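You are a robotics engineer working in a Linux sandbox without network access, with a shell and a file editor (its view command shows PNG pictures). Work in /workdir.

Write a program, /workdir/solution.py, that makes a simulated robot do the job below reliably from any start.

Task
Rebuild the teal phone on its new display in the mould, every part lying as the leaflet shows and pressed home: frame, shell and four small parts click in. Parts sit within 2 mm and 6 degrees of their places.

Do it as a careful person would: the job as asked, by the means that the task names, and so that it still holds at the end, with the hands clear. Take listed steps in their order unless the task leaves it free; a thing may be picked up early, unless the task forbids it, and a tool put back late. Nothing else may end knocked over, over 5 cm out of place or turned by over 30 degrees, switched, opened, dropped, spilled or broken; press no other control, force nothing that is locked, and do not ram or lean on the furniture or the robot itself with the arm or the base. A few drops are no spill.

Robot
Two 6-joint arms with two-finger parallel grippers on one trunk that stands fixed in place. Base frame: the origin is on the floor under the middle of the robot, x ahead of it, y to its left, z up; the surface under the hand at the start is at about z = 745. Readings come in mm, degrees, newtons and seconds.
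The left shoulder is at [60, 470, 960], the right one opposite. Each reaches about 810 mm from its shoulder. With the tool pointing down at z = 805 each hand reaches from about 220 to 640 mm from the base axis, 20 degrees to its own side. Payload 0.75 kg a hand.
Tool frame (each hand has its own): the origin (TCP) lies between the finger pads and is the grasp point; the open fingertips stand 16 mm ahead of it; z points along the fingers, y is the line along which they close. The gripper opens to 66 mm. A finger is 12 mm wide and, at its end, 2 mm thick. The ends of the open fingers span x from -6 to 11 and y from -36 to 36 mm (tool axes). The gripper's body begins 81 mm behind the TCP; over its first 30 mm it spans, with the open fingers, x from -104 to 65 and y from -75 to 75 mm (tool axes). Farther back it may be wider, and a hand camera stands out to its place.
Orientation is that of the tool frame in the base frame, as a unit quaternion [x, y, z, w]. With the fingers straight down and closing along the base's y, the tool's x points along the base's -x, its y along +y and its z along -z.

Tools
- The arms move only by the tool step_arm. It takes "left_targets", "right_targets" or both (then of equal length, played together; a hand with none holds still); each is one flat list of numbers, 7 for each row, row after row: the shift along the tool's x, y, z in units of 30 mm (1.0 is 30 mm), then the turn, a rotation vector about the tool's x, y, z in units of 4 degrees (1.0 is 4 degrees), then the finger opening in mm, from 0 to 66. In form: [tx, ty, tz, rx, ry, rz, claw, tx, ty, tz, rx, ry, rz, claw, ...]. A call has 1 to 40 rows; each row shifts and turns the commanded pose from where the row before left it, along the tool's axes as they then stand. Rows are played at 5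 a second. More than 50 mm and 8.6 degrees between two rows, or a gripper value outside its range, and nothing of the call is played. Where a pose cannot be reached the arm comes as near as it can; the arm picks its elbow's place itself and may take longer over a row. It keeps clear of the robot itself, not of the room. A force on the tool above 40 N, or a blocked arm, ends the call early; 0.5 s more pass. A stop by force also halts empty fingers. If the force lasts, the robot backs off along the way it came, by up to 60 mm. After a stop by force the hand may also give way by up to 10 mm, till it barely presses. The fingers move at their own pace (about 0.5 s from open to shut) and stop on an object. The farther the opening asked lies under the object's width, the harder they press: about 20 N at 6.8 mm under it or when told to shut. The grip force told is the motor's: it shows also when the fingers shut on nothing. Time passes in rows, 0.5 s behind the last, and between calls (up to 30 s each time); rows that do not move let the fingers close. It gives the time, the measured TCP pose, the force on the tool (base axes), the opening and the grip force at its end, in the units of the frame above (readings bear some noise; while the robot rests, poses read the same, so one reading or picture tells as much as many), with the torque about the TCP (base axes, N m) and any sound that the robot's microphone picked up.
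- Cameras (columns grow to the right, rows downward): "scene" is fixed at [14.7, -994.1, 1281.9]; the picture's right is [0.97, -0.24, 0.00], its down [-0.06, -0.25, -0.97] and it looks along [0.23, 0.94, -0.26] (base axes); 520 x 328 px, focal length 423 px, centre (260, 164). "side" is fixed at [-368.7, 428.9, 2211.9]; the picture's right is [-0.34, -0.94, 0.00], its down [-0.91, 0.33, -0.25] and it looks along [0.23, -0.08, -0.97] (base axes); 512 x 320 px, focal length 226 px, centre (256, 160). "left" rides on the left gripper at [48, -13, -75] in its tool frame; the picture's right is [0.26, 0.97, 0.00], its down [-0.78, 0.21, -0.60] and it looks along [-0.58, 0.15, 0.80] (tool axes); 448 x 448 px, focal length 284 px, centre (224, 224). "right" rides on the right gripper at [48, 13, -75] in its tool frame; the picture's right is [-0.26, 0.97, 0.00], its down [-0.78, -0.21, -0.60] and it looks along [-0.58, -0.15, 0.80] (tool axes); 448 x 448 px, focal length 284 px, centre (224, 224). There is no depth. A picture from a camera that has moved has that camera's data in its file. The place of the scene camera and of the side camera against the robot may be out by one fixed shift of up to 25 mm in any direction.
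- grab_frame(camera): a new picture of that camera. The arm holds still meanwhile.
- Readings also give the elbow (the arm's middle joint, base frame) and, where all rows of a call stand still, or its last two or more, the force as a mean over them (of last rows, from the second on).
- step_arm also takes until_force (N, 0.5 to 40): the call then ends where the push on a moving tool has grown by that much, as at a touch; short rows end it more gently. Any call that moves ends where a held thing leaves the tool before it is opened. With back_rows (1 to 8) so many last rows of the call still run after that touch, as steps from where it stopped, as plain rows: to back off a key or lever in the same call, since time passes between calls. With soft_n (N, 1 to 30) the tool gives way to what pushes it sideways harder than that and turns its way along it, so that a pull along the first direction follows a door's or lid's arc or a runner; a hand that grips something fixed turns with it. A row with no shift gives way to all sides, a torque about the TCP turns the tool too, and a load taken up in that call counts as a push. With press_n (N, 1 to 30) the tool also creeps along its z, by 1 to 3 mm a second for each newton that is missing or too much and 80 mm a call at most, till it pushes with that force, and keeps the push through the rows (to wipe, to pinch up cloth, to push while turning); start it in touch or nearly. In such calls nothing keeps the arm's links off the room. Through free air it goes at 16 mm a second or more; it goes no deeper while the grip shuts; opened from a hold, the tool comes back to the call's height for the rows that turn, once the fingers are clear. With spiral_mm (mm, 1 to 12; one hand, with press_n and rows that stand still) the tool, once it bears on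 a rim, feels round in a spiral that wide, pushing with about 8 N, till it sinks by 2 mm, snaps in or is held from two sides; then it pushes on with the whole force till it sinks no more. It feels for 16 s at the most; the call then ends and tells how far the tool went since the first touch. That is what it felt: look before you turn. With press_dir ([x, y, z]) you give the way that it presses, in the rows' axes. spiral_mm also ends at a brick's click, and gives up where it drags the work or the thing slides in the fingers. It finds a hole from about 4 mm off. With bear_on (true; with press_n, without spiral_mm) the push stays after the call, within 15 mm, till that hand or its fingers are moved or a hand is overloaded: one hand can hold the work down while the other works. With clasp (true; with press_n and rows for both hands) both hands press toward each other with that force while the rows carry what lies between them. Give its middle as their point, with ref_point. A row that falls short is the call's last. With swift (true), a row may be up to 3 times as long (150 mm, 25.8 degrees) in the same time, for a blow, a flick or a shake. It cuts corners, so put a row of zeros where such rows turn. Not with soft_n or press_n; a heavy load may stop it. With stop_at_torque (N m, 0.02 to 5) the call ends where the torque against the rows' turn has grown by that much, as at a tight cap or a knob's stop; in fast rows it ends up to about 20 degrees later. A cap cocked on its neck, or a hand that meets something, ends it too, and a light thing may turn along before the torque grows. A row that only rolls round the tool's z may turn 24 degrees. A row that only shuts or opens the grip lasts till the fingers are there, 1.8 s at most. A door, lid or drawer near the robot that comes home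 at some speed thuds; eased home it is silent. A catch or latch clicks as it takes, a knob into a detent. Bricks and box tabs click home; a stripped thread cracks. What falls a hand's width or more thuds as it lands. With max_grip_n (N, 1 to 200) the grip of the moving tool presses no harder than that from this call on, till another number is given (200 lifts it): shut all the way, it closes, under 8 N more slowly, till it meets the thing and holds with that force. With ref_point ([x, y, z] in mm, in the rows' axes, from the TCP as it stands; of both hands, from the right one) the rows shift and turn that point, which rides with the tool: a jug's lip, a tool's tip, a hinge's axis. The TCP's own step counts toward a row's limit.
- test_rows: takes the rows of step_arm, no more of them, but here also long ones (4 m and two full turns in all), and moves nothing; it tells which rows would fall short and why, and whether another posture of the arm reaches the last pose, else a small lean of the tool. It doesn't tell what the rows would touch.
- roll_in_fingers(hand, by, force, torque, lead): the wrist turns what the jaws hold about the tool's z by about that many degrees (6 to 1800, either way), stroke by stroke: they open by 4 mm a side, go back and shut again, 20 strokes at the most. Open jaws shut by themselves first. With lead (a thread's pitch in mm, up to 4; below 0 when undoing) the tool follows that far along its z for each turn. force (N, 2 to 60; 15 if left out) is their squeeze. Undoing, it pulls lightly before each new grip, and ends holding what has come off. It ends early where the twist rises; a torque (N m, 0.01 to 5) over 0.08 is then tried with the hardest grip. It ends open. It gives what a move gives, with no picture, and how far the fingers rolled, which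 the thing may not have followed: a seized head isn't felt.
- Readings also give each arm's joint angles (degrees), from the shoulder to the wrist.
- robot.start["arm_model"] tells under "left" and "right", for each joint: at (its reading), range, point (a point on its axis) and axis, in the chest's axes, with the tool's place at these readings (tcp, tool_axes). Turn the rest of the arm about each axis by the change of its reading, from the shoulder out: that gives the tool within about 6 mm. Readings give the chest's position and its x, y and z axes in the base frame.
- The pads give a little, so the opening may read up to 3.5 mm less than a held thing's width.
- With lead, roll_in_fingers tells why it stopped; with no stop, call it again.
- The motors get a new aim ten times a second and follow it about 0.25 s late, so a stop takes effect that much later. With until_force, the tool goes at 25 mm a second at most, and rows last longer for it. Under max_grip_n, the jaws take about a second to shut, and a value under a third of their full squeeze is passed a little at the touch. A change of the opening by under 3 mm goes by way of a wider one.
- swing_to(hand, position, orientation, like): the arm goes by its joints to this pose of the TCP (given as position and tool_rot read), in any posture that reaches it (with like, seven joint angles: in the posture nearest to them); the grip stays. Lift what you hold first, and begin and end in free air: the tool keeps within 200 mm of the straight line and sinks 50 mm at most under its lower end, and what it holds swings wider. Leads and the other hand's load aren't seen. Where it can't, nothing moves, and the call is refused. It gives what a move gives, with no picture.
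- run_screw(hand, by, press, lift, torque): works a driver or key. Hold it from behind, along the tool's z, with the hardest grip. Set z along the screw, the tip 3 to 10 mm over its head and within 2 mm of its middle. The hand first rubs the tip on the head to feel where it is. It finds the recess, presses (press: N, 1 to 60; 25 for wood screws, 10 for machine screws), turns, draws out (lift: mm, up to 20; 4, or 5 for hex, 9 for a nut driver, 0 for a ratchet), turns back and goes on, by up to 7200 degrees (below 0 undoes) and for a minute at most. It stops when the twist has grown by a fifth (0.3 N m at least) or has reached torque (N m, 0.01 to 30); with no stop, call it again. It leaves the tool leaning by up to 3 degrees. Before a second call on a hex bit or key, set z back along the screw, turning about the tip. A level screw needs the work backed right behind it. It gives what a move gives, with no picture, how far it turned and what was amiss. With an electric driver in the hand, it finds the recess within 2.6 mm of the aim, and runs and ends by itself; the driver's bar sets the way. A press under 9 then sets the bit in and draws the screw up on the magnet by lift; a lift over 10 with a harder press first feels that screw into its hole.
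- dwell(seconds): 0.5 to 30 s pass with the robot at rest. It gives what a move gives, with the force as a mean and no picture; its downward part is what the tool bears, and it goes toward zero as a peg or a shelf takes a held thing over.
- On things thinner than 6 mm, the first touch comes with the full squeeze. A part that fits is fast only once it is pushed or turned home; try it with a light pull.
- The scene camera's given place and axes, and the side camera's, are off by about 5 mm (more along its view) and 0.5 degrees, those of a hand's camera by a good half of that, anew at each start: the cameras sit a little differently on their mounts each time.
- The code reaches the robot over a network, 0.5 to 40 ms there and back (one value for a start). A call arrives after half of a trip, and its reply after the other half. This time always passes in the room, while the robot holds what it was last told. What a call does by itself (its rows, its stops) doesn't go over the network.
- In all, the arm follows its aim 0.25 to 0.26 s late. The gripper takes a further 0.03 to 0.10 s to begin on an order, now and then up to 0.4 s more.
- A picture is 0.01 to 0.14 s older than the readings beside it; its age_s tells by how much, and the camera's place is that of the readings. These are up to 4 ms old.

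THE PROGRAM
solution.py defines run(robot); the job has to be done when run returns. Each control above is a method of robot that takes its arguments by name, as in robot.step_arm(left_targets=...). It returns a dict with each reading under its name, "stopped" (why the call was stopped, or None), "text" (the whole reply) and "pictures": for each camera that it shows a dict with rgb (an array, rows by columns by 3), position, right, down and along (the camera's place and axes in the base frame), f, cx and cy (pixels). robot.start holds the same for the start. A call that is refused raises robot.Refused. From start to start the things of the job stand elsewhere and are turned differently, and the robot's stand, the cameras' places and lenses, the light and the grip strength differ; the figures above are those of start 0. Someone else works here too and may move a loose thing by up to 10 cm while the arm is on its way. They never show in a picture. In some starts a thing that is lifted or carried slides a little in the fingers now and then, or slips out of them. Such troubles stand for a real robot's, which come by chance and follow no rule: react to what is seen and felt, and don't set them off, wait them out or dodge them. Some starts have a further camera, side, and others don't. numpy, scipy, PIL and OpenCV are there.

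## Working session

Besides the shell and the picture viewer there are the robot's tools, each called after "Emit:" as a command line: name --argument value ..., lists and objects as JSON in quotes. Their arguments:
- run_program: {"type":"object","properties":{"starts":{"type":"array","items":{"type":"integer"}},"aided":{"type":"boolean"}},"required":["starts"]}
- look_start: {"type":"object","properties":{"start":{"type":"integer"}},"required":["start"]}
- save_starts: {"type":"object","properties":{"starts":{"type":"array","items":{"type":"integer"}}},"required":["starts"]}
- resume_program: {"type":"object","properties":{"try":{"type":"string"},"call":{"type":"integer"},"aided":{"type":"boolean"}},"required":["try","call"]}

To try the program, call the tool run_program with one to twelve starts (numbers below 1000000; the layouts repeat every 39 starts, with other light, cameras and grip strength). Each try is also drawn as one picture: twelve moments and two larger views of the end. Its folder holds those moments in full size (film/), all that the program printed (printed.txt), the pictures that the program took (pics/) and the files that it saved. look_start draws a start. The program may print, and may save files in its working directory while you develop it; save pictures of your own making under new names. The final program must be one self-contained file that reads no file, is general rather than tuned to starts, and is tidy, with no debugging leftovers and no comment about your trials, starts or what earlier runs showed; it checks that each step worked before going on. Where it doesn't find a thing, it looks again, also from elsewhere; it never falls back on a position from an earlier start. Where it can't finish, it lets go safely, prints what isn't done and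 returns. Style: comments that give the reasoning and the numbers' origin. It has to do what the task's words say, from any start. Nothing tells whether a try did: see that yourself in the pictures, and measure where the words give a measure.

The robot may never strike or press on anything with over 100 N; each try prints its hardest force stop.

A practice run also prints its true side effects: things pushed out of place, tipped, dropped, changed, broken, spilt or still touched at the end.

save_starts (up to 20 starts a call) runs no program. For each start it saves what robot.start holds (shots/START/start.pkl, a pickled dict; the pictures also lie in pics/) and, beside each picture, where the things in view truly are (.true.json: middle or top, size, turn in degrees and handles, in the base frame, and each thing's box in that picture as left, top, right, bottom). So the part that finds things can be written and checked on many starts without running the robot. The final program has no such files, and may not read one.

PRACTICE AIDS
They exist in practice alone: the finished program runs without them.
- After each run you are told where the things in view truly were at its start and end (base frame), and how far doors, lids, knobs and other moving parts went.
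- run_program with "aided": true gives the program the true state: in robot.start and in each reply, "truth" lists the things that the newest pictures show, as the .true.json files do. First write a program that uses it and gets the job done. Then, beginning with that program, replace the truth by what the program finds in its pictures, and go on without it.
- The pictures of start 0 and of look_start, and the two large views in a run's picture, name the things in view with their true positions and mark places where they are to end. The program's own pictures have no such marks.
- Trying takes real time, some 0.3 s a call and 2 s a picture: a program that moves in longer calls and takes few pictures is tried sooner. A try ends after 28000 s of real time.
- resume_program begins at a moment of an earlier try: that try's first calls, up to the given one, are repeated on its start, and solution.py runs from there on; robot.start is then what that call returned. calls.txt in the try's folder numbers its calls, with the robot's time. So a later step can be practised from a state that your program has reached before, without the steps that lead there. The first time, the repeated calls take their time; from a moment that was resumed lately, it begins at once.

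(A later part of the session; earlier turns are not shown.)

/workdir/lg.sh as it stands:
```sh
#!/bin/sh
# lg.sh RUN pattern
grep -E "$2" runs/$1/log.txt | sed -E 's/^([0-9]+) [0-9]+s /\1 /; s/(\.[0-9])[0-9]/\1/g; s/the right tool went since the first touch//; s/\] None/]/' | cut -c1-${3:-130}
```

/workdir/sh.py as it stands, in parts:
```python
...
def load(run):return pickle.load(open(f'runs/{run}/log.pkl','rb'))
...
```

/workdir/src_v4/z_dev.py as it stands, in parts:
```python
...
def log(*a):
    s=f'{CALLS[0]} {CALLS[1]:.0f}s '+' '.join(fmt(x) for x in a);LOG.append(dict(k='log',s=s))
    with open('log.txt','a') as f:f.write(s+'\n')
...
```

```bash
cd /workdir; cat src/g_relief.py
```

```text
# ---------------------------------------------------------------- the lie of the land


class Relief:
    """How high things stand on the table, on a grid of millimetres."""

    CORNER, SIZE = np.array([100, -640]), np.array([700, 1280])

    def __init__(self, bodies, table):
        self.heights, self.table = np.full(self.SIZE, table, np.float32), table
        lids = [carry(place, lid) for slabs, place in bodies for slab in slabs for lid in slab.lids]
        for lid in sorted(lids, key=lambda lid: lid[:, 2].mean()):
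            corners_ = np.rint((lid[:, :2] - self.CORNER)[:, ::-1] * 16).astype(np.int32)
            cv2.fillConvexPoly(self.heights, corners_, float(lid[:, 2].mean()), shift=4)
        self.sure = cv2.erode(self.heights, np.ones((3, 3)))  # without the doubtful millimetre along each edge
        self.widened = cache(lambda margin: cv2.dilate(self.heights, np.ones((2 * margin + 1,) * 2)))

    def cell(self, points):
        return tuple(np.moveaxis(np.clip(np.rint(points[..., :2] - self.CORNER), 0, self.SIZE - 1).astype(int), -1, 0))

    def at(self, points):
        return self.heights[self.cell(points)]

    def under(self, part, place, margin):
        """The heights under a part and so far round it."""
        return self.at(carry(place, lifted(lattice(*np.add(SHAPES[part][0].plan[2:4], 2 * margin), 1.5), 0)))

    def is_on_table(self, place):
        return place[2, 3] < self.table + 2 and tilt_of(place) < 1

    def room(self, tool, opening, shut):
        """How far a hand, closing from one opening to another, stays over everything."""
        points = carry(tool, fingers_and_body(opening, shut))
        return (points[:, 2] - self.sure[self.cell(points)]).min()

    def is_free(self, tool, opening, margin):
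        """Whether a hand stays so far beside everything that stands higher than it."""
        points = carry(tool, fingers_and_body(opening, 0))
        return np.all(on_mat(points, margin - OVERHANG) & (points[:, 2] + 1 > self.widened(margin)[self.cell(points)]))

    def clearings(self, part, place, margin):
        """Places where the ground is level so far round a part, the nearest first."""
        points = place[:2, 3] + lattice(500, 500, 8)
        points = points[on_mat(points, radius(part) + 20)]
        for point in points[np.argsort(norm(points - place[:2, 3], axis=1))]:
            heights = self.under(part, flat(*point, 0, yaw_of(place)), margin)
            if np.ptp(heights) < 1:
                yield flat(*point, heights.max(), yaw_of(place))

    def route(self, part, start, goal, shoulder):
        """Points about 4 mm apart from start to goal, keeping off edges where the part would tip over if it slipped."""
        coarse = cv2.dilate(self.heights, np.ones((5, 5)))[::4, ::4]
        size, n = np.add(SHAPES[part][0].plan[2:4], 12 if radius(part) < 50 else 0), 2 * int(radius(part) / 4) + 7
        yaw = yaw_of(start) + wrap(yaw_of(goal) - yaw_of(start), 180) / 2
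        local = carry(flat(yaw=-yaw), lifted(lattice(4 * n, 4 * n, 4), 0))[:, :2].reshape(n, n, 2)
        inside = np.all(np.abs(local) < size / 2, -1)
        cost = 5 + cv2.morphologyEx(self.heights, cv2.MORPH_GRADIENT, np.ones((15, 15)))[::4, ::4] * min(1, 10 / radius(part))
        for k in range(2):
            one, other = (cv2.dilate(coarse, np.uint8(inside & (side * local[..., k] > size[k] / 5)), borderType=cv2.BORDER_REPLICATE)
                          for side in (-1, 1))
            cost += np.abs(one - other) * (size.min() / size[k]) ** 3  # a long part tipped endwise is still easy to grip
        points = np.indices(cost.shape).reshape(2, -1).T * 4 + self.CORNER
        stretch = max(norm(end[:2, 3] - shoulder[:2]) for end in (start, goal))
        cost = cost.ravel() + np.maximum(norm(points - shoulder[:2], axis=1) - stretch - 5, 0)
        cost += np.maximum(MAT[0, 0] + 55 - points[:, 0], 0)
        cells = np.arange(cost.size).reshape(coarse.shape)[2:-2, 2:-2].ravel()
        hops = np.array([(0, 1), (1, 0), (1, 1), (1, -1), (1, 2), (2, 1), (1, -2), (2, -1)])
        here, there = np.tile(cells, len(hops)), (cells + (hops @ (coarse.shape[1], 1))[:, None]).ravel()
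        graph = coo_matrix(((cost[here] + cost[there]) * norm(points[here] - points[there], axis=1), (here, there)), (cost.size,) * 2)
        first, last = (norm(points - end[:2, 3], axis=1).argmin() for end in (start, goal))
        onward, way = csgraph.dijkstra(graph, False, last, True)[1], [first]
        while way[-1] != last:
            way.append(onward[way[-1]])
        return np.r_[[start[:2, 3]], points[way[1:-1]], [goal[:2, 3]]]


def along(route, count):
    """So many points evenly along a route, from its first to its last."""
    gone = np.r_[0, np.cumsum(norm(np.diff(route, axis=0), axis=1))]
    return np.array([np.interp(np.linspace(0, gone[-1], count), gone, line) for line in route.T]).T


def length_of(route):
    return norm(np.diff(route, axis=0), axis=1).sum()


# ---------------------------------------------------------------- finding a part that may lie any way up


def tones(image):
    """Colours as two hues and a brightness, on log scales, so that light and shade change only the last."""
    logs = 2 * np.log(image)
    return np.stack([logs[..., 0] - logs[..., 1], logs[..., 2] - logs[..., 1], logs.mean(-1)], -1)


def likelihood(seen, expected, deviations):
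    return np.exp(-0.5 * (((seen - expected) / deviations) ** 2).sum(-1)) / np.prod(deviations, -1)


def resemblance(seen, expected):
    """The likelihood of tones where a colour is expected. Cameras differ more on strong hues than on greys."""
    return likelihood(seen, expected, (0.08, 0.08, 0.5) + np.abs(expected) * (0.2, 0.2, 0))


def contours(image):
    """How steeply the tones change at each pixel."""
    return norm([cv2.Sobel(image, -1, k, 1 - k, scale=1 / 8) for k in (0, 1)], axis=(0, 3))


class Stray:
    """Weighs poses of a part by how much better it explains the pictures than what was there without it."""

    def __init__(self, part, relief):
        self.part, self.relief, self.views, body = part, relief, [], SHAPES[part][0]
        spacing = np.sqrt(np.prod(body.plan[2:4]) / np.clip(20 * body.radius, 100, 300))
        plan = lattice(*body.plan[2:4], spacing)
        plan = plan[body.covers(plan)]
        top = np.array([(slab.z1, *slab.top) for slab in SHAPES[part]])
        top = top[np.max([k * slab.covers(plan) for k, slab in enumerate(SHAPES[part])], 0)]
        # Each row of faces: points, their outward normals times the share of the part that they stand for, colours.
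        faces = [(np.c_[plan, top[:, 0]], (0, 0, 1 / len(plan)), top[:, 1:]), (lifted(plan, 0), (0, 0, -1 / len(plan)), body.top)]
        rim, normals = outline(*body.plan, spacing)
        layers = int(np.ceil(body.z1 / spacing / 1.5))
        faces += [(lifted(rim, (k + 0.5) / layers * body.z1), lifted(normals, 0) * body.z1 / layers / spacing / len(plan), body.side)
                  for k in range(layers)]
        # Two numbers below any colour stand for "has an edge", on the outlines, and "has none", amid the back.
        faces += [(lifted(rim, z), (0, 0, way / len(rim)), -2) for z, way in ((0, -1), (body.z1, 1))]
        faces += [(lifted(0.4 * plan[::5], 0), (0, 0, -5 / len(plan)), -1)]
        self.points, self.areas, colours = (np.concatenate([np.broadcast_to(face[k], face[0].shape) for face in faces]) for k in range(3))
        colours, self.kinds = np.unique(colours, axis=0, return_inverse=True)
        self.colours = colours = colours[2:]
        # Only the marks tell a part's face from its plain back, so they count for a third of it however small they are.
        self.plain = np.all(colours == body.top, 1).argmax()
        marked = np.any(colours != body.top, 1) & np.any(colours != body.side, 1)
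        self.stress = marked * max(0.33 / np.any(top[:, 1:] != body.top, 1).mean() - 1, 0)
        self.half, self.random = half_size(part), np.random.default_rng(0)
        self.middle = self.half * (0, 0, 1)

    def add(self, view, bodies, before=None):
        """Take in a picture, with the known things in it and perhaps an earlier picture from the same place."""
        seen, drawn = tones(view.image), tones(view.draw(bodies)[0])
        seen -= np.median((seen - drawn)[view.hidden == 0], 0)  # the light's colour and strength
        anything = likelihood(seen, (0, 0, 4.3), (0.5, 0.5, 1))
        other, new_edges = 0.5 * resemblance(seen, drawn) + 0.5 * anything, np.zeros(view.hidden.shape)
        now = tones(cv2.GaussianBlur(view.image, (0, 0), 0.8))
        if before is not None:
            grid = np.moveaxis(np.indices(view.hidden.shape)[::-1], 0, -1)
            rays = np.dstack([(grid - view.centre) / view.focal, np.ones(view.hidden.shape)]) @ view.camera[:3, :3].T
            ground = view.camera[:3, 3] + rays * (view.camera[2, 3] - self.relief.table - 15) / np.maximum(-rays[..., 2:], 0.05)
            pixels = before.project(ground).astype(np.float32)
            then = tones(cv2.remap(cv2.GaussianBlur(before.image, (0, 0), 0.8), pixels, None, cv2.INTER_LINEAR,
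                                   borderMode=cv2.BORDER_REPLICATE))
            same = likelihood(now, then, 0.04 + 0.25 * cv2.morphologyEx(then, cv2.MORPH_GRADIENT, np.ones((3, 3))))
            shadow = likelihood(now, then - (0, 0, 0.3), (0.08, 0.08, 0.35))
            known = before.is_clear(pixels, 2)
            other = np.where(known, 0.9 * same + 0.07 * shadow + 0.03 * anything, other)
            new_edges = known * np.log((contours(now) + 0.01) / (cv2.dilate(contours(then), np.ones((3, 3))) + 0.01))
        colours = tones(np.sqrt(self.colours + 12.0))
        fitting = np.array([0.85 * resemblance(seen, colour) + 0.15 * anything for colour in colours])
        # Where the ground has the part's own colour, an unchanged pixel speaks neither for nor against it.
        other = np.minimum(other, np.maximum(fitting, resemblance(colours, colours)[:, None, None] / 8))
        odds = np.log(fitting / other).clip(-3, 4)
        promise = odds.max(0) + 2 * np.maximum(new_edges, 0)
        odds += self.stress[:, None, None] * np.log(fitting / fitting[self.plain]).clip(-3, 3)
        odds = np.r_[[2 * np.maximum(new_edges, -0.3), -2 * np.log(np.maximum(contours(now) / 0.04, 1))], odds, [promise]]
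        self.views.append((view, np.pad(odds * (view.hidden == 0), ((0, 0), (1, 1), (1, 1))).astype(np.float32)))

    def weigh(self, places, axes):
        """Let parts with their middles over these places down till they touch. Gives the middles and the scores."""
        offsets, areas = (rows @ axes.transpose(0, 2, 1) for rows in (self.points - self.middle, self.areas))
        level = offsets + lifted(places[:, :2], 0)[:, None]
        ground = self.relief.sure[self.relief.cell(level)]
        middles = np.c_[places[:, :2], (ground - offsets[..., 2]).max(1)]
        # Things come to rest low, and never higher than if they lay flat on the highest ground beneath them.
        tiptoe = middles[:, 2] - ground.max(1) - self.half[np.abs(axes[:, 2]).argmax(1)]
        scores = -(0.5 * (middles[:, 2] - self.relief.at(middles)) + 10 * np.maximum(tiptoe, 0)) / np.sqrt(radius(self.part))
        for view, odds in self.views:
            rays = offsets + (middles - view.camera[:3, 3])[:, None]
            u, v = np.moveaxis(np.clip(view.pixels(rays @ view.camera[:3, :3]) + 1.5, 0, view.size + 1).astype(int), -1, 0)
            shown = np.maximum(-(areas * rays).sum(2), 0) / norm(rays[:, :1], axis=2)
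            scores += (shown * odds[self.kinds.ravel(), v, u]).sum(1)
        return middles, scores

    def guesses(self, centres, reach):
        """The best poses within reach of any of these points, each with its score; no two at one spot, the best first."""
        size, random, body = radius(self.part), self.random, SHAPES[self.part][0]
        places = np.concatenate([lattice(2 * reach, 2 * reach, min(size / 3, reach / 8)) + centre[:2] for centre in centres])
        places, promise = np.c_[places, self.relief.at(places) + body.z1], 0
        for view, odds in self.views:
            across = int(min(body.plan[2:4]) * view.focal / (view.camera[2, 3] - self.relief.table)) | 1
            u, v = np.clip(view.project(places) + 1.5, 0, view.size + 1).astype(int).T
            promise += cv2.blur(odds[-1], (across, across))[v, u]
        places = random.choice(places[np.argsort(-promise + 100 * ~on_mat(places))[:150]], 1500)
        # A small part may turn over as it falls, and a stout one may stay on its side.
        rolls = random.choice([0, 0, 180 * (size < 20), 90 * (size < 14)], len(places))
        axes = Rotation.from_euler('ZXZ', np.c_[random.uniform(0, 360, len(places)), rolls, 90 * random.integers(0, 4, len(places))], degrees=True).as_matrix()
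        places, scores = self.weigh(places, axes)
        for stride, count in zip(np.geomspace(1, 0.04, 22), np.geomspace(300, 24, 22).astype(int)):
            best = np.argsort(-scores)[:count]
            tries = np.repeat(best, 8)
            steps = stride * random.normal(size=(len(tries), 6)) * (random.random((len(tries), 6)) < 0.5)
            tried = turn(steps[:, 3:] * (12, 12, 25)) @ axes[tries]
            moved, gained = self.weigh(places[tries] + steps[:, :3] * (1 + size / 4), tried)
            pick = gained.reshape(-1, 8).argmax(1) + 8 * np.arange(count)
            better = gained[pick] > scores[best]
            for old, new in ((places, moved), (axes, tried), (scores, gained)):
                old[best[better]] = new[pick[better]]
        found = []
        for k in np.argsort(-scores):
            guess = pose(places[k], axes[k]) @ pose(-self.middle)
            if len(found) < 3 and all(norm((guess - other)[:2, 3]) > 1.5 * size for _, other in found):
                found.append((scores[k], guess))
        return found
```

```bash
cd /workdir; for s in 12 26 29 31 42 45; do echo == $s; ./lg.sh 031_start$s "INSPECT|AGAIN" 170; done
```

```text
== 12
148 INSPECT display 0.7 [0.3 0.2 0.1 0.1 -0.1 -0.0] 0.3 0.3 T [289.0, -35.0, 768.0] yaw -86.0 tilt 0 [767.0, 769.0]
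226 INSPECT frame 0.7 [-0.6 -0.3 -0.3 0.3 -0.5 -0.0] 0.6 0.3 T [289.0, -35.0, 771.0] yaw -86.0 tilt 0 [769.0, 774.0]
294 INSPECT vib 0.9 [-0.3 0.0 -0.5 -0.8 1.8 0.0] 0.3 -0.4 T [304.0, 22.0, 772.0] yaw -85.0 tilt 0 [770.0, 774.0]
365 INSPECT selfie 0.5 [-0.0 -0.3 -0.4 0.9 -0.8 1.3] 0.5 -0.3 T [270.0, 19.0, 773.0] yaw -86.0 tilt 0 [770.0, 775.0]
432 INSPECT ear 0.8 [-0.5 0.1 0.1 0.1 3.3 0.3] 0.6 0.3 T [288.0, 21.0, 772.0] yaw -86.0 tilt 0 [770.0, 774.0]
497 INSPECT main 0.8 [-0.4 0.1 -0.1 -0.3 -0.2 0.0] 0.4 0.1 T [287.0, 0.0, 772.0] yaw -86.0 tilt 0 [770.0, 773.0]
569 INSPECT shield 0.9 [0.0 -0.6 1.3 -1.1 0.2 -0.1] 0.6 1.6 T [277.0, 2.0, 774.0] yaw -86.0 tilt 0 [773.0, 775.0]
632 INSPECT cam 0.6 [0.1 -0.5 -0.5 -3.9 -1.8 0.4] 0.5 0.0 T [300.0, 6.0, 773.0] yaw -86.0 tilt 0 [771.0, 776.0]
700 INSPECT charge 0.8 [0.0 -0.3 -0.3 0.1 0.5 0.0] 0.3 -0.1 T [294.0, -84.0, 772.0] yaw -86.0 tilt 0 [770.0, 774.0]
805 INSPECT speaker 0.7 [0.2 0.1 -0.2 0.3 -0.5 -0.0] 0.2 -0.1 T [274.0, -85.0, 773.0] yaw -86.0 tilt 0 [770.0, 775.0]
872 INSPECT jack 0.8 [-0.0 0.1 0.2 0.5 -0.6 2.1] 0.3 0.3 T [312.0, -85.0, 772.0] yaw -86.0 tilt 0 [770.0, 775.0]
944 INSPECT batt 0.7 [-0.4 0.2 -0.5 -0.4 0.6 0.2] 0.5 -0.0 T [289.0, -43.0, 773.0] yaw -86.0 tilt 0 [770.0, 775.0]
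1031 INSPECT shell 0.6 [-0.4 -0.0 -0.1 0.6 -0.5 -0.2] 0.5 0.7 T [289.0, -35.0, 774.0] yaw -86.0 tilt 0 [770.0, 778.0]
1175 INSPECT glass 0.9 [0.0 0.2 0.8 0.7 2.0 -0.0] 0.2 1.1 T [301.0, 6.0, 779.0] yaw -71.0 tilt 0 [778.0, 781.0]
1190 INSPECT glass 1.0 [-0.0 -0.0 -0.3 0.9 2.2 -0.0] 0.0 -0.0 T [301.0, 6.0, 778.0] yaw -71.0 tilt 0 [777.0, 779.0]
1209 INSPECT glass 1.0 [-0.1 -0.0 -0.2 0.6 2.2 -0.0] 0.1 0.0 T [301.0, 6.0, 778.0] yaw -71.0 tilt 0 [777.0, 780.0]
== 26
176 INSPECT display 0.6 [0.2 0.0 -0.2 0.0 -0.2 -0.1] 0.3 0.0 T [295.0, -46.0, 768.0] yaw -84.0 tilt 0 [767.0, 769.0]
264 INSPECT frame 0.8 [-0.5 -0.0 -0.7 -0.3 -0.0 -0.0] 0.5 -0.6 T [294.0, -46.0, 771.0] yaw -84.0 tilt 0 [769.0, 774.0]
338 INSPECT vib 0.9 [0.0 -0.2 -0.5 -0.3 3.6 0.0] 0.2 -0.3 T [307.0, 11.0, 772.0] yaw -73.0 tilt 0 [770.0, 774.0]
409 INSPECT selfie 0.6 [0.8 -0.3 -1.1 0.4 -9.4 0.3] 0.8 -0.4 T [273.0, 8.0, 773.0] yaw -84.0 tilt 0 [770.0, 775.0]
478 INSPECT ear 0.9 [0.2 -0.3 -0.0 -0.7 -2.2 0.7] 0.3 0.2 T [290.0, 10.0, 772.0] yaw -83.0 tilt 0 [770.0, 774.0]
541 INSPECT main 0.9 [0.0 0.2 -0.1 -0.2 -0.4 -0.2] 0.3 0.0 T [290.0, -11.0, 772.0] yaw -84.0 tilt 0 [770.0, 773.0]
652 INSPECT shield 0.9 [0.0 0.5 1.1 -0.7 -0.3 -0.3] 0.6 1.3 T [282.0, -9.0, 774.0] yaw -85.0 tilt 0 [773.0, 775.0]
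670 INSPECT shield 0.9 [0.0 0.1 -0.1 -0.6 -0.7 -0.3] 0.1 0.1 T [281.0, -9.0, 772.0] yaw -85.0 tilt 0 [771.0, 774.0]
732 INSPECT cam 0.7 [0.3 -0.2 -0.2 -1.6 -1.4 0.8] 0.4 0.0 T [304.0, -5.0, 773.0] yaw -84.0 tilt 0 [771.0, 776.0]
796 INSPECT charge 0.9 [0.1 0.2 -0.3 0.2 0.4 -0.0] 0.2 -0.1 T [302.0, -94.0, 772.0] yaw -84.0 tilt 0 [770.0, 774.0]
860 INSPECT speaker 0.8 [0.1 -0.1 -0.0 -0.8 -0.2 0.0] 0.1 0.0 T [281.0, -97.0, 773.0] yaw -84.0 tilt 0 [770.0, 775.0]
927 INSPECT jack 0.8 [-0.0 0.0 0.3 1.0 -1.3 0.3] 0.1 0.5 T [318.0, -95.0, 772.0] yaw -85.0 tilt 0 [770.0, 775.0]
996 INSPECT batt 0.8 [-0.1 -0.0 -0.9 -0.0 1.8 -0.3] 0.3 -0.0 T [294.0, -54.0, 773.0] yaw -84.0 tilt 0 [770.0, 775.0]
1090 INSPECT shell 0.6 [-0.3 -0.2 -0.9 0.0 -0.3 -0.3] 0.5 -0.6 T [293.0, -45.0, 774.0] yaw -84.0 tilt 0 [770.0, 778.0]
1166 INSPECT glass 1.0 [0.0 0.0 -0.5 1.3 2.7 0.0] 0.1 -0.2 T [304.0, -5.0, 778.0] yaw -96.0 tilt 0 [777.0, 780.0]
== 29
212 INSPECT display 0.7 [-0.0 -0.3 -0.1 0.2 0.1 -0.0] 0.4 0.0 T [281.0, -44.0, 768.0] yaw -90.0 tilt 0 [767.0, 769.0]
291 INSPECT frame 0.8 [-0.6 0.8 0.5 0.5 -0.1 0.1] 1.0 1.0 T [282.0, -44.0, 773.0] yaw -90.0 tilt 0 [770.0, 775.0]
306 INSPECT frame 0.8 [-0.6 0.4 -0.5 0.4 -0.1 0.0] 0.6 -0.1 T [282.0, -44.0, 771.0] yaw -90.0 tilt 0 [769.0, 774.0]
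372 INSPECT vib 0.8 [-0.2 0.1 -0.4 0.1 1.1 -0.0] 0.2 -0.3 T [300.0, 12.0, 772.0] yaw -99.0 tilt 0 [770.0, 774.0]
477 INSPECT selfie 0.5 [0.3 -0.3 -0.5 1.4 -5.0 -0.9] 0.4 -0.0 T [266.0, 11.0, 773.0] yaw -92.0 tilt 0 [770.0, 775.0]
542 INSPECT ear 0.8 [-0.3 1.1 0.8 7.0 0.2 -0.4] 1.2 1.6 T [284.0, 12.0, 773.0] yaw -90.0 tilt 6 [770.0, 775.0]
542 AGAIN ear [0.1 -0.7]
586 INSPECT ear 0.8 [-0.3 -0.3 0.1 -0.1 2.8 0.6] 0.4 0.2 T [283.0, 12.0, 772.0] yaw -90.0 tilt 0 [770.0, 774.0]
648 INSPECT main 0.8 [-0.3 -0.2 -0.2 -0.8 -0.1 0.4] 0.5 0.2 T [281.0, -9.0, 772.0] yaw -90.0 tilt 0 [770.0, 773.0]
718 INSPECT shield 0.9 [-0.2 0.8 1.0 -0.2 0.3 -0.5] 0.8 1.1 T [273.0, -6.0, 774.0] yaw -90.0 tilt 0 [773.0, 775.0]
736 INSPECT shield 0.9 [0.0 0.5 -0.2 -0.4 0.0 -0.5] 0.6 -0.1 T [272.0, -6.0, 772.0] yaw -90.0 tilt 0 [771.0, 774.0]
799 INSPECT cam 0.7 [0.3 -0.4 -0.5 -2.8 -0.0 1.0] 0.5 -0.2 T [295.0, -4.0, 773.0] yaw -89.0 tilt 0 [771.0, 776.0]
867 INSPECT charge 0.8 [0.1 0.4 -0.1 -1.0 0.7 1.7] 0.8 0.1 T [285.0, -93.0, 772.0] yaw -88.0 tilt 0 [770.0, 774.0]
933 INSPECT speaker 0.8 [-0.0 -0.0 -0.2 -0.3 -0.2 0.1] 0.0 -0.1 T [264.0, -93.0, 773.0] yaw -90.0 tilt 0 [770.0, 775.0]
998 INSPECT jack 0.7 [-0.4 0.0 0.1 0.5 -0.5 -1.5] 0.6 0.2 T [302.0, -95.0, 772.0] yaw -91.0 tilt 0 [770.0, 775.0]
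1068 INSPECT batt 0.7 [-0.1 -0.1 0.2 -0.3 -1.3 0.1] 0.3 1.0 T [282.0, -53.0, 773.0] yaw -89.0 tilt 0 [770.0, 775.0]
1068 AGAIN batt [0.1 0.1]
1110 INSPECT batt 0.7 [-0.1 -0.2 0.0 -0.8 -1.1 -0.1] 0.3 0.8 T [281.0, -53.0, 773.0] yaw -90.0 tilt 0 [770.0, 775.0]
1243 INSPECT shell 0.6 [0.4 0.2 -0.7 0.1 -0.4 -0.0] 0.4 -0.1 T [282.0, -44.0, 774.0] yaw -89.0 tilt 0 [770.0, 778.0]
1319 INSPECT glass 1.0 [0.0 -0.0 -0.5 0.1 2.2 -0.0] 0.1 -0.3 T [295.0, -4.0, 778.0] yaw -105.0 tilt 0 [777.0, 780.0]
== 31
168 INSPECT display 0.7 [0.5 0.1 0.0 0.1 0.0 0.0] 0.6 0.2 T [305.0, -27.0, 768.0] yaw -86.0 tilt 0 [767.0, 769.0]
246 INSPECT frame 0.8 [-0.7 -0.2 -0.3 0.2 -0.2 0.0] 0.7 0.0 T [304.0, -27.0, 771.0] yaw -86.0 tilt 0 [769.0, 774.0]
314 INSPECT vib 0.9 [-0.1 0.1 -0.5 -2.5 2.8 0.0] 0.3 -0.3 T [319.0, 30.0, 772.0] yaw -96.0 tilt 0 [770.0, 774.0]
386 INSPECT selfie 0.6 [-0.1 -0.3 -0.4 -2.4 1.0 0.9] 0.4 -0.2 T [285.0, 28.0, 773.0] yaw -85.0 tilt 0 [770.0, 775.0]
454 INSPECT ear 0.8 [0.2 -0.2 0.1 -0.0 0.7 0.2] 0.2 0.1 T [302.0, 30.0, 772.0] yaw -86.0 tilt 0 [770.0, 774.0]
534 INSPECT main 0.8 [0.1 0.0 -0.0 0.0 -0.1 0.2] 0.2 0.0 T [302.0, 9.0, 772.0] yaw -85.0 tilt 0 [770.0, 773.0]
606 INSPECT shield 0.9 [-0.3 0.5 0.9 -0.4 -0.5 1.2] 0.7 1.1 T [293.0, 12.0, 774.0] yaw -84.0 tilt 0 [773.0, 775.0]
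623 INSPECT shield 0.9 [-0.0 0.0 -0.1 -0.3 -0.6 1.1] 0.3 0.0 T [293.0, 12.0, 772.0] yaw -84.0 tilt 0 [771.0, 774.0]
687 INSPECT cam 0.7 [0.1 -0.0 -0.3 -1.6 -0.2 0.0] 0.1 -0.1 T [316.0, 15.0, 773.0] yaw -86.0 tilt 0 [771.0, 776.0]
769 INSPECT charge 0.9 [0.0 0.2 -0.5 -0.9 0.6 1.1] 0.5 -0.2 T [311.0, -74.0, 772.0] yaw -85.0 tilt 0 [770.0, 774.0]
833 INSPECT speaker 0.7 [0.0 0.1 -0.0 -0.0 -0.3 0.3] 0.2 0.0 T [291.0, -76.0, 773.0] yaw -85.0 tilt 0 [770.0, 775.0]
897 INSPECT jack 0.8 [0.0 -0.1 0.5 -0.1 -1.3 1.6] 0.2 0.7 T [329.0, -75.0, 772.0] yaw -85.0 tilt 0 [770.0, 775.0]
1014 INSPECT batt 0.8 [-0.2 -0.2 -0.9 0.1 2.3 -0.2] 0.3 0.2 T [305.0, -33.0, 773.0] yaw -86.0 tilt 0 [770.0, 775.0]
1117 INSPECT shell 0.6 [0.2 0.1 -0.3 0.2 -0.6 0.2] 0.3 0.4 T [305.0, -26.0, 774.0] yaw -85.0 tilt 0 [770.0, 778.0]
1257 INSPECT glass 1.0 [-0.3 -0.0 -0.7 0.7 2.9 -0.0] 0.3 -0.4 T [316.0, 16.0, 778.0] yaw -75.0 tilt 0 [777.0, 780.0]
== 42
170 INSPECT display 0.7 [0.7 -0.1 -0.0 0.3 0.1 -0.0] 0.7 0.3 T [295.0, -35.0, 768.0] yaw -88.0 tilt 0 [767.0, 769.0]
259 INSPECT frame 0.8 [-1.1 -0.1 0.6 0.3 -0.2 0.2] 1.3 1.0 T [294.0, -35.0, 773.0] yaw -88.0 tilt 0 [770.0, 775.0]
275 INSPECT frame 0.8 [-1.4 -0.1 -0.5 0.2 -0.0 -0.0] 1.4 -0.3 T [294.0, -34.0, 771.0] yaw -89.0 tilt 0 [769.0, 774.0]
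544 INSPECT vib 0.9 [-0.8 -0.1 0.3 -2.3 10.6 0.0] 0.8 1.1 T [311.0, 22.0, 773.0] yaw -96.0 tilt 13 [770.0, 776.0]
544 AGAIN vib [0.4 0.1]
590 INSPECT vib 0.7 [0.2 -0.1 0.4 -0.2 -1.0 -0.0] 0.2 0.5 T [311.0, 21.0, 773.0] yaw -106.0 tilt 12 [770.0, 776.0]
660 INSPECT selfie 0.5 [0.2 -0.5 -0.7 1.4 -3.5 -0.4] 0.6 -0.3 T [278.0, 21.0, 773.0] yaw -88.0 tilt 0 [770.0, 775.0]
728 INSPECT ear 0.7 [-0.0 -1.5 0.6 -5.8 -3.4 1.2] 1.6 1.4 T [294.0, 21.0, 773.0] yaw -88.0 tilt 6 [770.0, 775.0]
728 AGAIN ear [0.0 0.0]
774 INSPECT ear 0.8 [0.0 -2.1 0.8 -5.3 -4.7 0.8] 2.2 1.7 T [293.0, 21.0, 773.0] yaw -89.0 tilt 7 [770.0, 776.0]
774 AGAIN ear [0.0 0.0]
819 INSPECT ear 0.7 [-0.1 -1.7 0.8 -5.7 -3.7 1.1] 1.8 1.6 T [294.0, 21.0, 773.0] yaw -88.0 tilt 7 [770.0, 775.0]
819 AGAIN ear [0.0 0.0]
894 INSPECT ear 0.8 [-0.0 -1.0 0.7 -3.9 -4.3 0.6] 1.0 1.4 T [294.0, 21.0, 773.0] yaw -89.0 tilt 6 [770.0, 775.0]
894 AGAIN ear [0.0 0.6]
953 INSPECT ear 0.7 [0.3 -0.7 0.8 -4.0 -1.9 0.6] 0.8 1.4 T [294.0, 20.0, 773.0] yaw -88.0 tilt 6 [770.0, 775.0]
953 AGAIN ear [-0.1 0.7]
997 INSPECT ear 0.8 [-0.0 -0.3 0.1 0.2 -0.2 0.4] 0.3 0.2 T [295.0, 21.0, 772.0] yaw -89.0 tilt 0 [770.0, 774.0]
1070 INSPECT main 0.8 [0.0 0.2 -0.0 -0.5 -0.4 -0.4] 0.4 0.3 T [293.0, 0.0, 772.0] yaw -89.0 tilt 0 [770.0, 773.0]
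1140 INSPECT shield 0.9 [-0.1 0.3 1.0 0.1 0.2 -0.7] 0.4 1.1 T [285.0, 3.0, 774.0] yaw -90.0 tilt 0 [773.0, 775.0]
1157 INSPECT shield 0.9 [-0.0 0.0 -0.2 0.1 0.2 -0.8] 0.2 -0.1 T [285.0, 3.0, 772.0] yaw -90.0 tilt 0 [771.0, 774.0]
1219 INSPECT cam 0.6 [0.1 -0.0 -0.0 -0.4 0.2 1.1] 0.2 -0.0 T [307.0, 5.0, 773.0] yaw -89.0 tilt 0 [771.0, 776.0]
1288 INSPECT charge 0.8 [0.4 -0.4 -0.2 1.3 -0.0 0.2] 0.5 0.0 T [297.0, -84.0, 772.0] yaw -89.0 tilt 0 [770.0, 774.0]
1354 INSPECT speaker 0.7 [0.2 0.0 -0.2 0.6 -0.6 0.0] 0.2 -0.0 T [277.0, -84.0, 773.0] yaw -88.0 tilt 0 [770.0, 775.0]
1417 INSPECT jack 0.7 [-0.2 0.7 0.2 1.1 -0.7 0.8] 0.8 0.3 T [317.0, -86.0, 772.0] yaw -88.0 tilt 0 [770.0, 775.0]
1486 INSPECT batt 0.7 [-0.1 -0.0 0.3 0.8 -1.2 0.0] 0.2 1.1 T [295.0, -43.0, 773.0] yaw -88.0 tilt 0 [770.0, 775.0]
1486 AGAIN batt [0.0 0.0]
1531 INSPECT batt 0.8 [-1.5 -0.1 0.0 -0.1 3.1 -0.6] 1.8 1.5 T [295.0, -42.0, 773.0] yaw -89.0 tilt 2 [770.0, 777.0]
1531 AGAIN batt [0.0 0.0]
1574 INSPECT batt 0.8 [-0.1 -0.4 -1.3 -0.2 2.9 -0.0] 0.4 0.1 T [294.0, -44.0, 773.0] yaw -88.0 tilt 0 [770.0, 775.0]
1707 INSPECT shell 0.6 [0.2 0.2 -0.6 0.5 -0.6 -0.2] 0.5 0.2 T [295.0, -35.0, 774.0] yaw -88.0 tilt 0 [770.0, 778.0]
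1722 INSPECT shell 0.6 [0.1 0.2 -0.6 0.5 -0.6 -0.2] 0.4 0.3 T [295.0, -35.0, 774.0] yaw -88.0 tilt 0 [770.0, 778.0]
1803 INSPECT glass 0.9 [0.0 -0.0 -0.5 -0.2 2.7 0.0] 0.1 -0.2 T [307.0, 5.0, 778.0] yaw -100.0 tilt 0 [777.0, 780.0]
== 45
149 INSPECT display 0.7 [-0.0 0.0 0.0 0.0 0.0 0.2] 0.3 0.1 T [300.0, -29.0, 768.0] yaw -85.0 tilt 0 [767.0, 769.0]
227 INSPECT frame 0.7 [-0.8 -0.0 -0.4 0.3 -0.4 -0.0] 0.8 0.2 T [300.0, -29.0, 771.0] yaw -85.0 tilt 0 [769.0, 774.0]
297 INSPECT vib 0.9 [-0.2 0.2 -0.3 2.4 3.4 0.0] 0.2 -0.0 T [315.0, 28.0, 772.0] yaw -89.0 tilt 0 [770.0, 774.0]
387 INSPECT selfie 0.7 [-0.2 -0.0 -0.3 0.8 4.9 -0.5] 0.3 0.1 T [281.0, 26.0, 773.0] yaw -86.0 tilt 0 [770.0, 775.0]
459 INSPECT ear 0.9 [-0.4 -0.3 0.1 -0.7 8.3 0.2] 0.5 0.7 T [298.0, 27.0, 772.0] yaw -86.0 tilt 0 [770.0, 774.0]
540 INSPECT main 0.9 [-0.2 0.4 0.2 -0.3 0.2 -0.7] 0.6 0.4 T [297.0, 5.0, 772.0] yaw -86.0 tilt 0 [770.0, 773.0]
613 INSPECT shield 0.9 [-0.4 0.0 1.1 -0.4 -0.9 -0.3] 0.5 1.4 T [288.0, 8.0, 774.0] yaw -87.0 tilt 0 [773.0, 775.0]
632 INSPECT shield 0.9 [-0.1 -0.0 -0.0 -0.8 -0.7 -0.6] 0.3 0.2 T [288.0, 8.0, 772.0] yaw -87.0 tilt 0 [771.0, 774.0]
699 INSPECT cam 0.8 [0.0 -0.4 1.1 -0.0 -2.3 -0.1] 0.4 1.4 T [310.0, 12.0, 775.0] yaw -87.0 tilt 0 [773.0, 777.0]
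715 INSPECT cam 0.7 [0.1 -0.5 -0.3 -5.8 -2.1 -0.7] 0.6 0.4 T [310.0, 12.0, 773.0] yaw -87.0 tilt 0 [771.0, 776.0]
781 INSPECT charge 0.9 [0.0 -0.0 -0.3 -0.3 -0.1 0.2] 0.1 -0.2 T [305.0, -78.0, 772.0] yaw -85.0 tilt 0 [770.0, 774.0]
847 INSPECT speaker 0.9 [-0.3 0.0 0.1 -0.8 -0.4 -0.1] 0.4 0.3 T [285.0, -80.0, 773.0] yaw -86.0 tilt 0 [770.0, 775.0]
914 INSPECT jack 0.8 [-0.2 -0.2 -0.0 0.4 -0.9 0.9] 0.3 0.0 T [323.0, -79.0, 772.0] yaw -85.0 tilt 0 [770.0, 775.0]
987 INSPECT batt 0.8 [-1.0 0.0 -0.9 -0.8 1.5 -0.2] 1.1 0.1 T [299.0, -37.0, 773.0] yaw -85.0 tilt 0 [770.0, 775.0]
1095 INSPECT shell 0.6 [-0.0 0.1 -0.4 0.4 -0.8 -0.3] 0.5 0.6 T [300.0, -29.0, 774.0] yaw -85.0 tilt 0 [770.0, 778.0]
1177 INSPECT glass 1.0 [-0.3 0.0 -0.6 1.0 4.3 0.0] 0.3 -0.1 T [310.0, 12.0, 778.0] yaw -75.0 tilt 0 [777.0, 780.0]
```

```bash
cd /workdir; awk '$1>=545 && $1<=660' runs/031_start12/log.txt | grep -vE " fix | measure " | cut -c1-200; echo; awk '$1>=540 && $1<=592' runs/031_start42/log.txt | grep -vE " fix " | cut -c1-200
```

```text
553 504s at lead shield [0.74 -0.33 1.34] 1.10
555 506s down [0.42 0.16 0.85] 2.70
556 506s   push [-0.13 0.27 0.25] 5.90
557 507s   push [-0.13 0.27 0.25] 4.80
558 508s   push [-0.04 0.16 0.25] 5.80
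559 508s   push [0.10 0.02 0.04] 7.10
560 509s relaxed [0.09 -0.08 0.44] -2.50
561 509s seen [-0.42 -0.48 0.32] T [277.0, 2.0, 773.0] yaw -86.0 tilt 1 [772.0, 775.0]
562 510s TEXT ['heard: snap'] None
562 510s opened 6.90
569 520s phone 0.59 [-0.09 -0.01 -0.00 0.00 0.00 0.03]
569 520s INSPECT shield 0.96 [0.05 -0.61 1.32 -1.10 0.29 -0.15] 0.64 1.61 T [277.0, 2.0, 774.0] yaw -86.0 tilt 0 [773.0, 775.0]
569 520s DONE shield
569 520s grasp cam [0.00 0.00 1.40] -90.00 11 23 True None
569 520s goal [294.4 13.2 769.1] -85.14
590 538s at part cam [1.24 -0.11 -0.04 0.34 0.27 -0.49] 0.15 -3.80
592 540s gripped -0.50 [-0.24 0.11 0.07]
609 553s carried 14 z -1.83 1.19 xy 2.20
620 562s at lead cam [-0.09 -0.38 1.15] 0.00
622 563s TEXT ['heard: snap'] None
622 563s down [-0.27 -0.15 -0.46] 2.00
623 564s relaxed [0.46 -0.58 -0.36] -4.00
624 564s seen [0.34 -0.53 -0.92] T [300.0, 5.0, 773.0] yaw -86.0 tilt 1 [771.0, 776.0]
625 565s opened 6.80
632 575s phone 0.74 [0.02 0.07 0.01 -0.01 0.00 -0.14]
632 575s INSPECT cam 0.68 [0.19 -0.51 -0.54 -3.94 -1.85 0.46] 0.58 0.01 T [300.0, 6.0, 773.0] yaw -86.0 tilt 0 [771.0, 776.0]
632 575s DONE cam
632 575s grasp charge [7.30 -2.10 1.80] 180.00 8.20 14.20 True None
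632 575s goal [289.6 -77.4 768.3] -85.25
654 596s at part charge [-0.61 -0.62 -0.37 0.45 -0.08 -0.38] 0.48 -4.50
656 597s gripped -0.30 [0.87 0.70 0.12]

544 575s phone 0.86 [-0.14 0.05 -0.00 0.00 -0.00 0.05]
544 575s measure vib 0.94 75 [-0.80 -0.19 0.38 -2.34 10.6 0.01]
544 575s INSPECT vib 0.94 [-0.80 -0.19 0.38 -2.34 10.6 0.01] 0.87 1.16 T [311.0, 22.0, 773.0] yaw -96.0 tilt 13 [770.0, 776.0]
544 575s AGAIN vib [0.48 0.11]
544 575s grasp vib [0.00 0.00 1.80] -0.00 8.30 20.30 True None
544 575s goal [313.0 17.7 767.4] -88.78
550 584s measure vib 0.93 37 [0.45 0.19 0.00 0.00 0.00 -0.00]
553 585s measure vib 0.95 37 [-0.04 -0.08 0.00 -0.00 0.00 0.00]
559 590s at part vib [0.88 0.41 -0.34 -0.23 0.45 -0.23] -0.56 -2.50
561 592s gripped -1.20 [0.00 0.96 -0.06]
566 596s carried 1 z -0.51 -0.29 xy 0.80
568 597s measure vib 0.59 10 [-0.07 0.03 0.03 -0.02 -0.01 -0.00]
568 597s measure vib 0.67 12 [0.24 0.02 1.33 -0.01 3.41 0.00]
571 598s measure vib 0.59 10 [-0.07 0.03 0.03 -0.03 -0.00 0.00]
571 598s measure vib 0.67 12 [0.23 0.02 1.14 -0.01 2.71 0.00]
576 602s at lead vib [0.68 -0.67 0.76] -0.70
580 605s down [0.21 -0.25 0.23] 2.70
581 606s relaxed [-0.12 -0.27 0.22] -0.60
582 606s measure vib 0.53 9 [-0.15 0.02 0.05 -0.02 -0.04 0.00]
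582 606s measure vib 1.00 17 [-0.04 0.00 2.05 0.00 9.46 0.00]
582 606s seen [0.27 -0.50 -0.36] T [311.0, 20.0, 774.0] yaw -106.0 tilt 12 [771.0, 777.0]
583 608s opened 7.10
590 617s phone 0.87 [-0.01 0.07 -0.00 0.00 -0.00 -0.00]
590 617s measure vib 0.75 60 [0.25 -0.18 0.45 -0.22 -1.03 -0.00]
590 617s INSPECT vib 0.75 [0.25 -0.18 0.45 -0.22 -1.03 -0.00] 0.25 0.52 T [311.0, 21.0, 773.0] yaw -106.0 tilt 12 [770.0, 776.0]
590 617s DONE vib
590 617s grasp selfie [0.00 0.00 1.70] -0.00 8.10 20.10 True None
590 617s goal [279.7 16.6 767.6] -88.87
```

```bash
cd /workdir; ls runs/031_start12; ls runs | tail -14; cat pp.py; cat cl.py; tail -30 runs/031_start12/printed.txt | cut -c1-300
```

```text
calls.txt
film
film.png
log.pkl
log.txt
pics
printed.txt
solution.py
030_start6
030_start7
031_start1
031_start10
031_start12
031_start26
031_start29
031_start31
031_start4
031_start42
031_start45
031_start46
031_start8
031_start9
# pp.py scale cols crop run:call ...   straight from pics/
import sys,glob,cv2,numpy as np
sc=float(sys.argv[1]);cols=int(sys.argv[2]);cr=[0,0,448,448] if sys.argv[3]=='-' else [int(x) for x in sys.argv[3].split(',')];ims=[]
for a in sys.argv[4:]:
    r,ns=a.split(':');F={int(f.split('/')[-1].split('_')[0]):f for f in glob.glob(f'runs/{r.replace("_","_start")}/pics/*t.png')}
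    G=[int(l.split()[0]) for l in open(f'runs/{r.replace("_","_start")}/calls.txt') if 'grab_frame' in l];F=dict(zip(G,[F[k] for k in sorted(F) if k>0]))
    for n in ns.split(','):
        k=min(F,key=lambda k:abs(k-int(n)));im=cv2.imread(F[k])[cr[1]:cr[3],cr[0]:cr[2]]
        im=cv2.resize(im,None,fx=sc,fy=sc,interpolation=cv2.INTER_CUBIC if sc>=1 else cv2.INTER_AREA);im=(255*(im/255.)**.8).astype(np.uint8)
        cv2.putText(im,f'{r[4:]}:{k}',(3,13),0,.45,(0,255,255),1);ims.append(im)
h,w=ims[0].shape[:2];M=np.zeros(((len(ims)+cols-1)//cols*h,cols*w,3),np.uint8)
for k,i in enumerate(ims):r,c=divmod(k,cols);M[r*h:r*h+h,c*w:c*w+w]=i
cv2.imwrite('v/a.png',M)
import re,sys,glob,numpy as np
for f in sorted(sum((glob.glob(f'runs/{r}_*/log.txt') for r in sys.argv[1:]),[])):
    L=open(f).read().split('\n');T=None
    for i,l in enumerate(L):
        w=l.split()
        if len(w)>3 and w[2]=='guess':
            m=re.search(r'T \[(.*?)\] yaw (\S+) tilt (\S+)',l);T=m and (np.array(m[1].split(','),float),m[3]);G=getattr(sys,'G',{});G[w[0],w[3]]=G.get((w[0],w[3]),[])+[float(w[4])];sys.G=G;last=(w[0],w[3])
        if len(w)>3 and w[2]=='close' and T:
            p=np.array(re.search(r'\[(.*?)\]',l)[1].split(),float);m=L[i+1].split();d=np.linalg.norm(p[:2]-T[0][:2])
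            print('TRUE ' if d<16 else 'false',f[5:-8].replace('_start',':'),w[0],w[3],'first',max(sys.G[last]),'close',w[4],'tilt',w[-1][:-3],'/',T[1],'share',m[4],m[5],'z',p[2],'ACC' if 'STRAY' in L[i+2] else '')
Not done: the module rest is not back at its place (out of reach).
```

```bash
cd /workdir; for s in 12 26 29 31 42 45; do echo == $s; grep -E "heard|DONE" runs/031_start$s/log.txt | sed -E "s/^([0-9]+) [0-9]+s /\1 /; s/TEXT \['heard: //; s/'\] None//; s/DONE //" | cut -c1-60 | tr '\n' ';'; echo; done; cat > /tmp/q.py <<'E'
import pickle,sys
sys.path.insert(0,'/workdir')
L=pickle.load(open('runs/031_start12/log.pkl','rb'))
last=None
for e in L:
    if e['k']=='truth':
        for t in e['things']:
            if t['name'] in('shield lid',):
                s=(t['centre'],t.get('tilt'),t.get('foot_top_z'))
                if s!=last:print(e['n'],s)
                last=s
E
python3 /tmp/q.py
```

```text
== 12
148 display;217 snap;226 frame;294 vib;365 selfie;432 ear;497 main;562 snap;569 shield;622 snap;632 cam;700 charge;796 snap;805 speaker;872 jack;944 batt;1022 snap;1031 shell;1183 snap;1184 pop;1201 snap;1209 glass;
== 26
176 display;255 snap;264 frame;338 vib;409 selfie;478 ear;541 main;662 snap;670 shield;722 snap;732 cam;796 charge;850 snap;860 speaker;927 jack;996 batt;1080 snap;1090 shell;1156 snap;1166 glass;
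== 29
212 display;298 snap;306 frame;372 vib;477 selfie;586 ear;648 main;728 snap, pop;729 snap;736 shield;789 snap;799 cam;867 charge;923 snap;933 speaker;998 jack;1110 batt;1233 snap;1243 shell;1309 snap;1319 glass;
== 31
168 display;236 snap;246 frame;314 vib;386 selfie;454 ear;534 main;615 snap;623 shield;677 snap;687 cam;769 charge;824 snap;833 speaker;897 jack;1014 batt;1107 snap;1117 shell;1247 snap;1257 glass;
== 42
170 display;267 snap;275 frame;590 vib;660 selfie;997 ear;1070 main;1149 snap;1157 shield;1210 snap;1219 cam;1288 charge;1345 snap;1354 speaker;1417 jack;1574 batt;1697 snap;1698 pop;1714 snap;1722 shell;1792 snap, pop;1793 snap;1803 glass;1817 pop;1820 snap;
== 45
149 display;217 snap;227 frame;297 vib;387 selfie;459 ear;540 main;622 snap, pop;626 snap;632 shield;689 snap;692 pop;707 snap;715 cam;781 charge;837 snap;847 speaker;914 jack;987 batt;1085 snap;1095 shell;1167 snap;1177 glass;
18 ([536.0, -111.0, 759.0], 0, [758.0, 760.0])
39 ([424.0, -257.0, 759.0], 0, [758.0, 760.0])
522 ([423.0, -257.0, 759.0], 0, [758.0, 760.0])
545 ([285.0, 5.0, 798.0], 0, [797.0, 799.0])
548 ([282.0, 5.0, 788.0], 1, [787.0, 789.0])
561 ([277.0, 2.0, 773.0], 1, [772.0, 775.0])
567 ([277.0, 2.0, 774.0], 0, [773.0, 775.0])
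700 ([277.0, 3.0, 774.0], 0, [773.0, 775.0])
1029 ([278.0, 3.0, 774.0], 0, [773.0, 775.0])
```

```bash
cd /workdir; python3 pp.py 4 3 150,150,290,290 031_42:542,544,587,590 031_45:295,297
```

```text
(no output)
```

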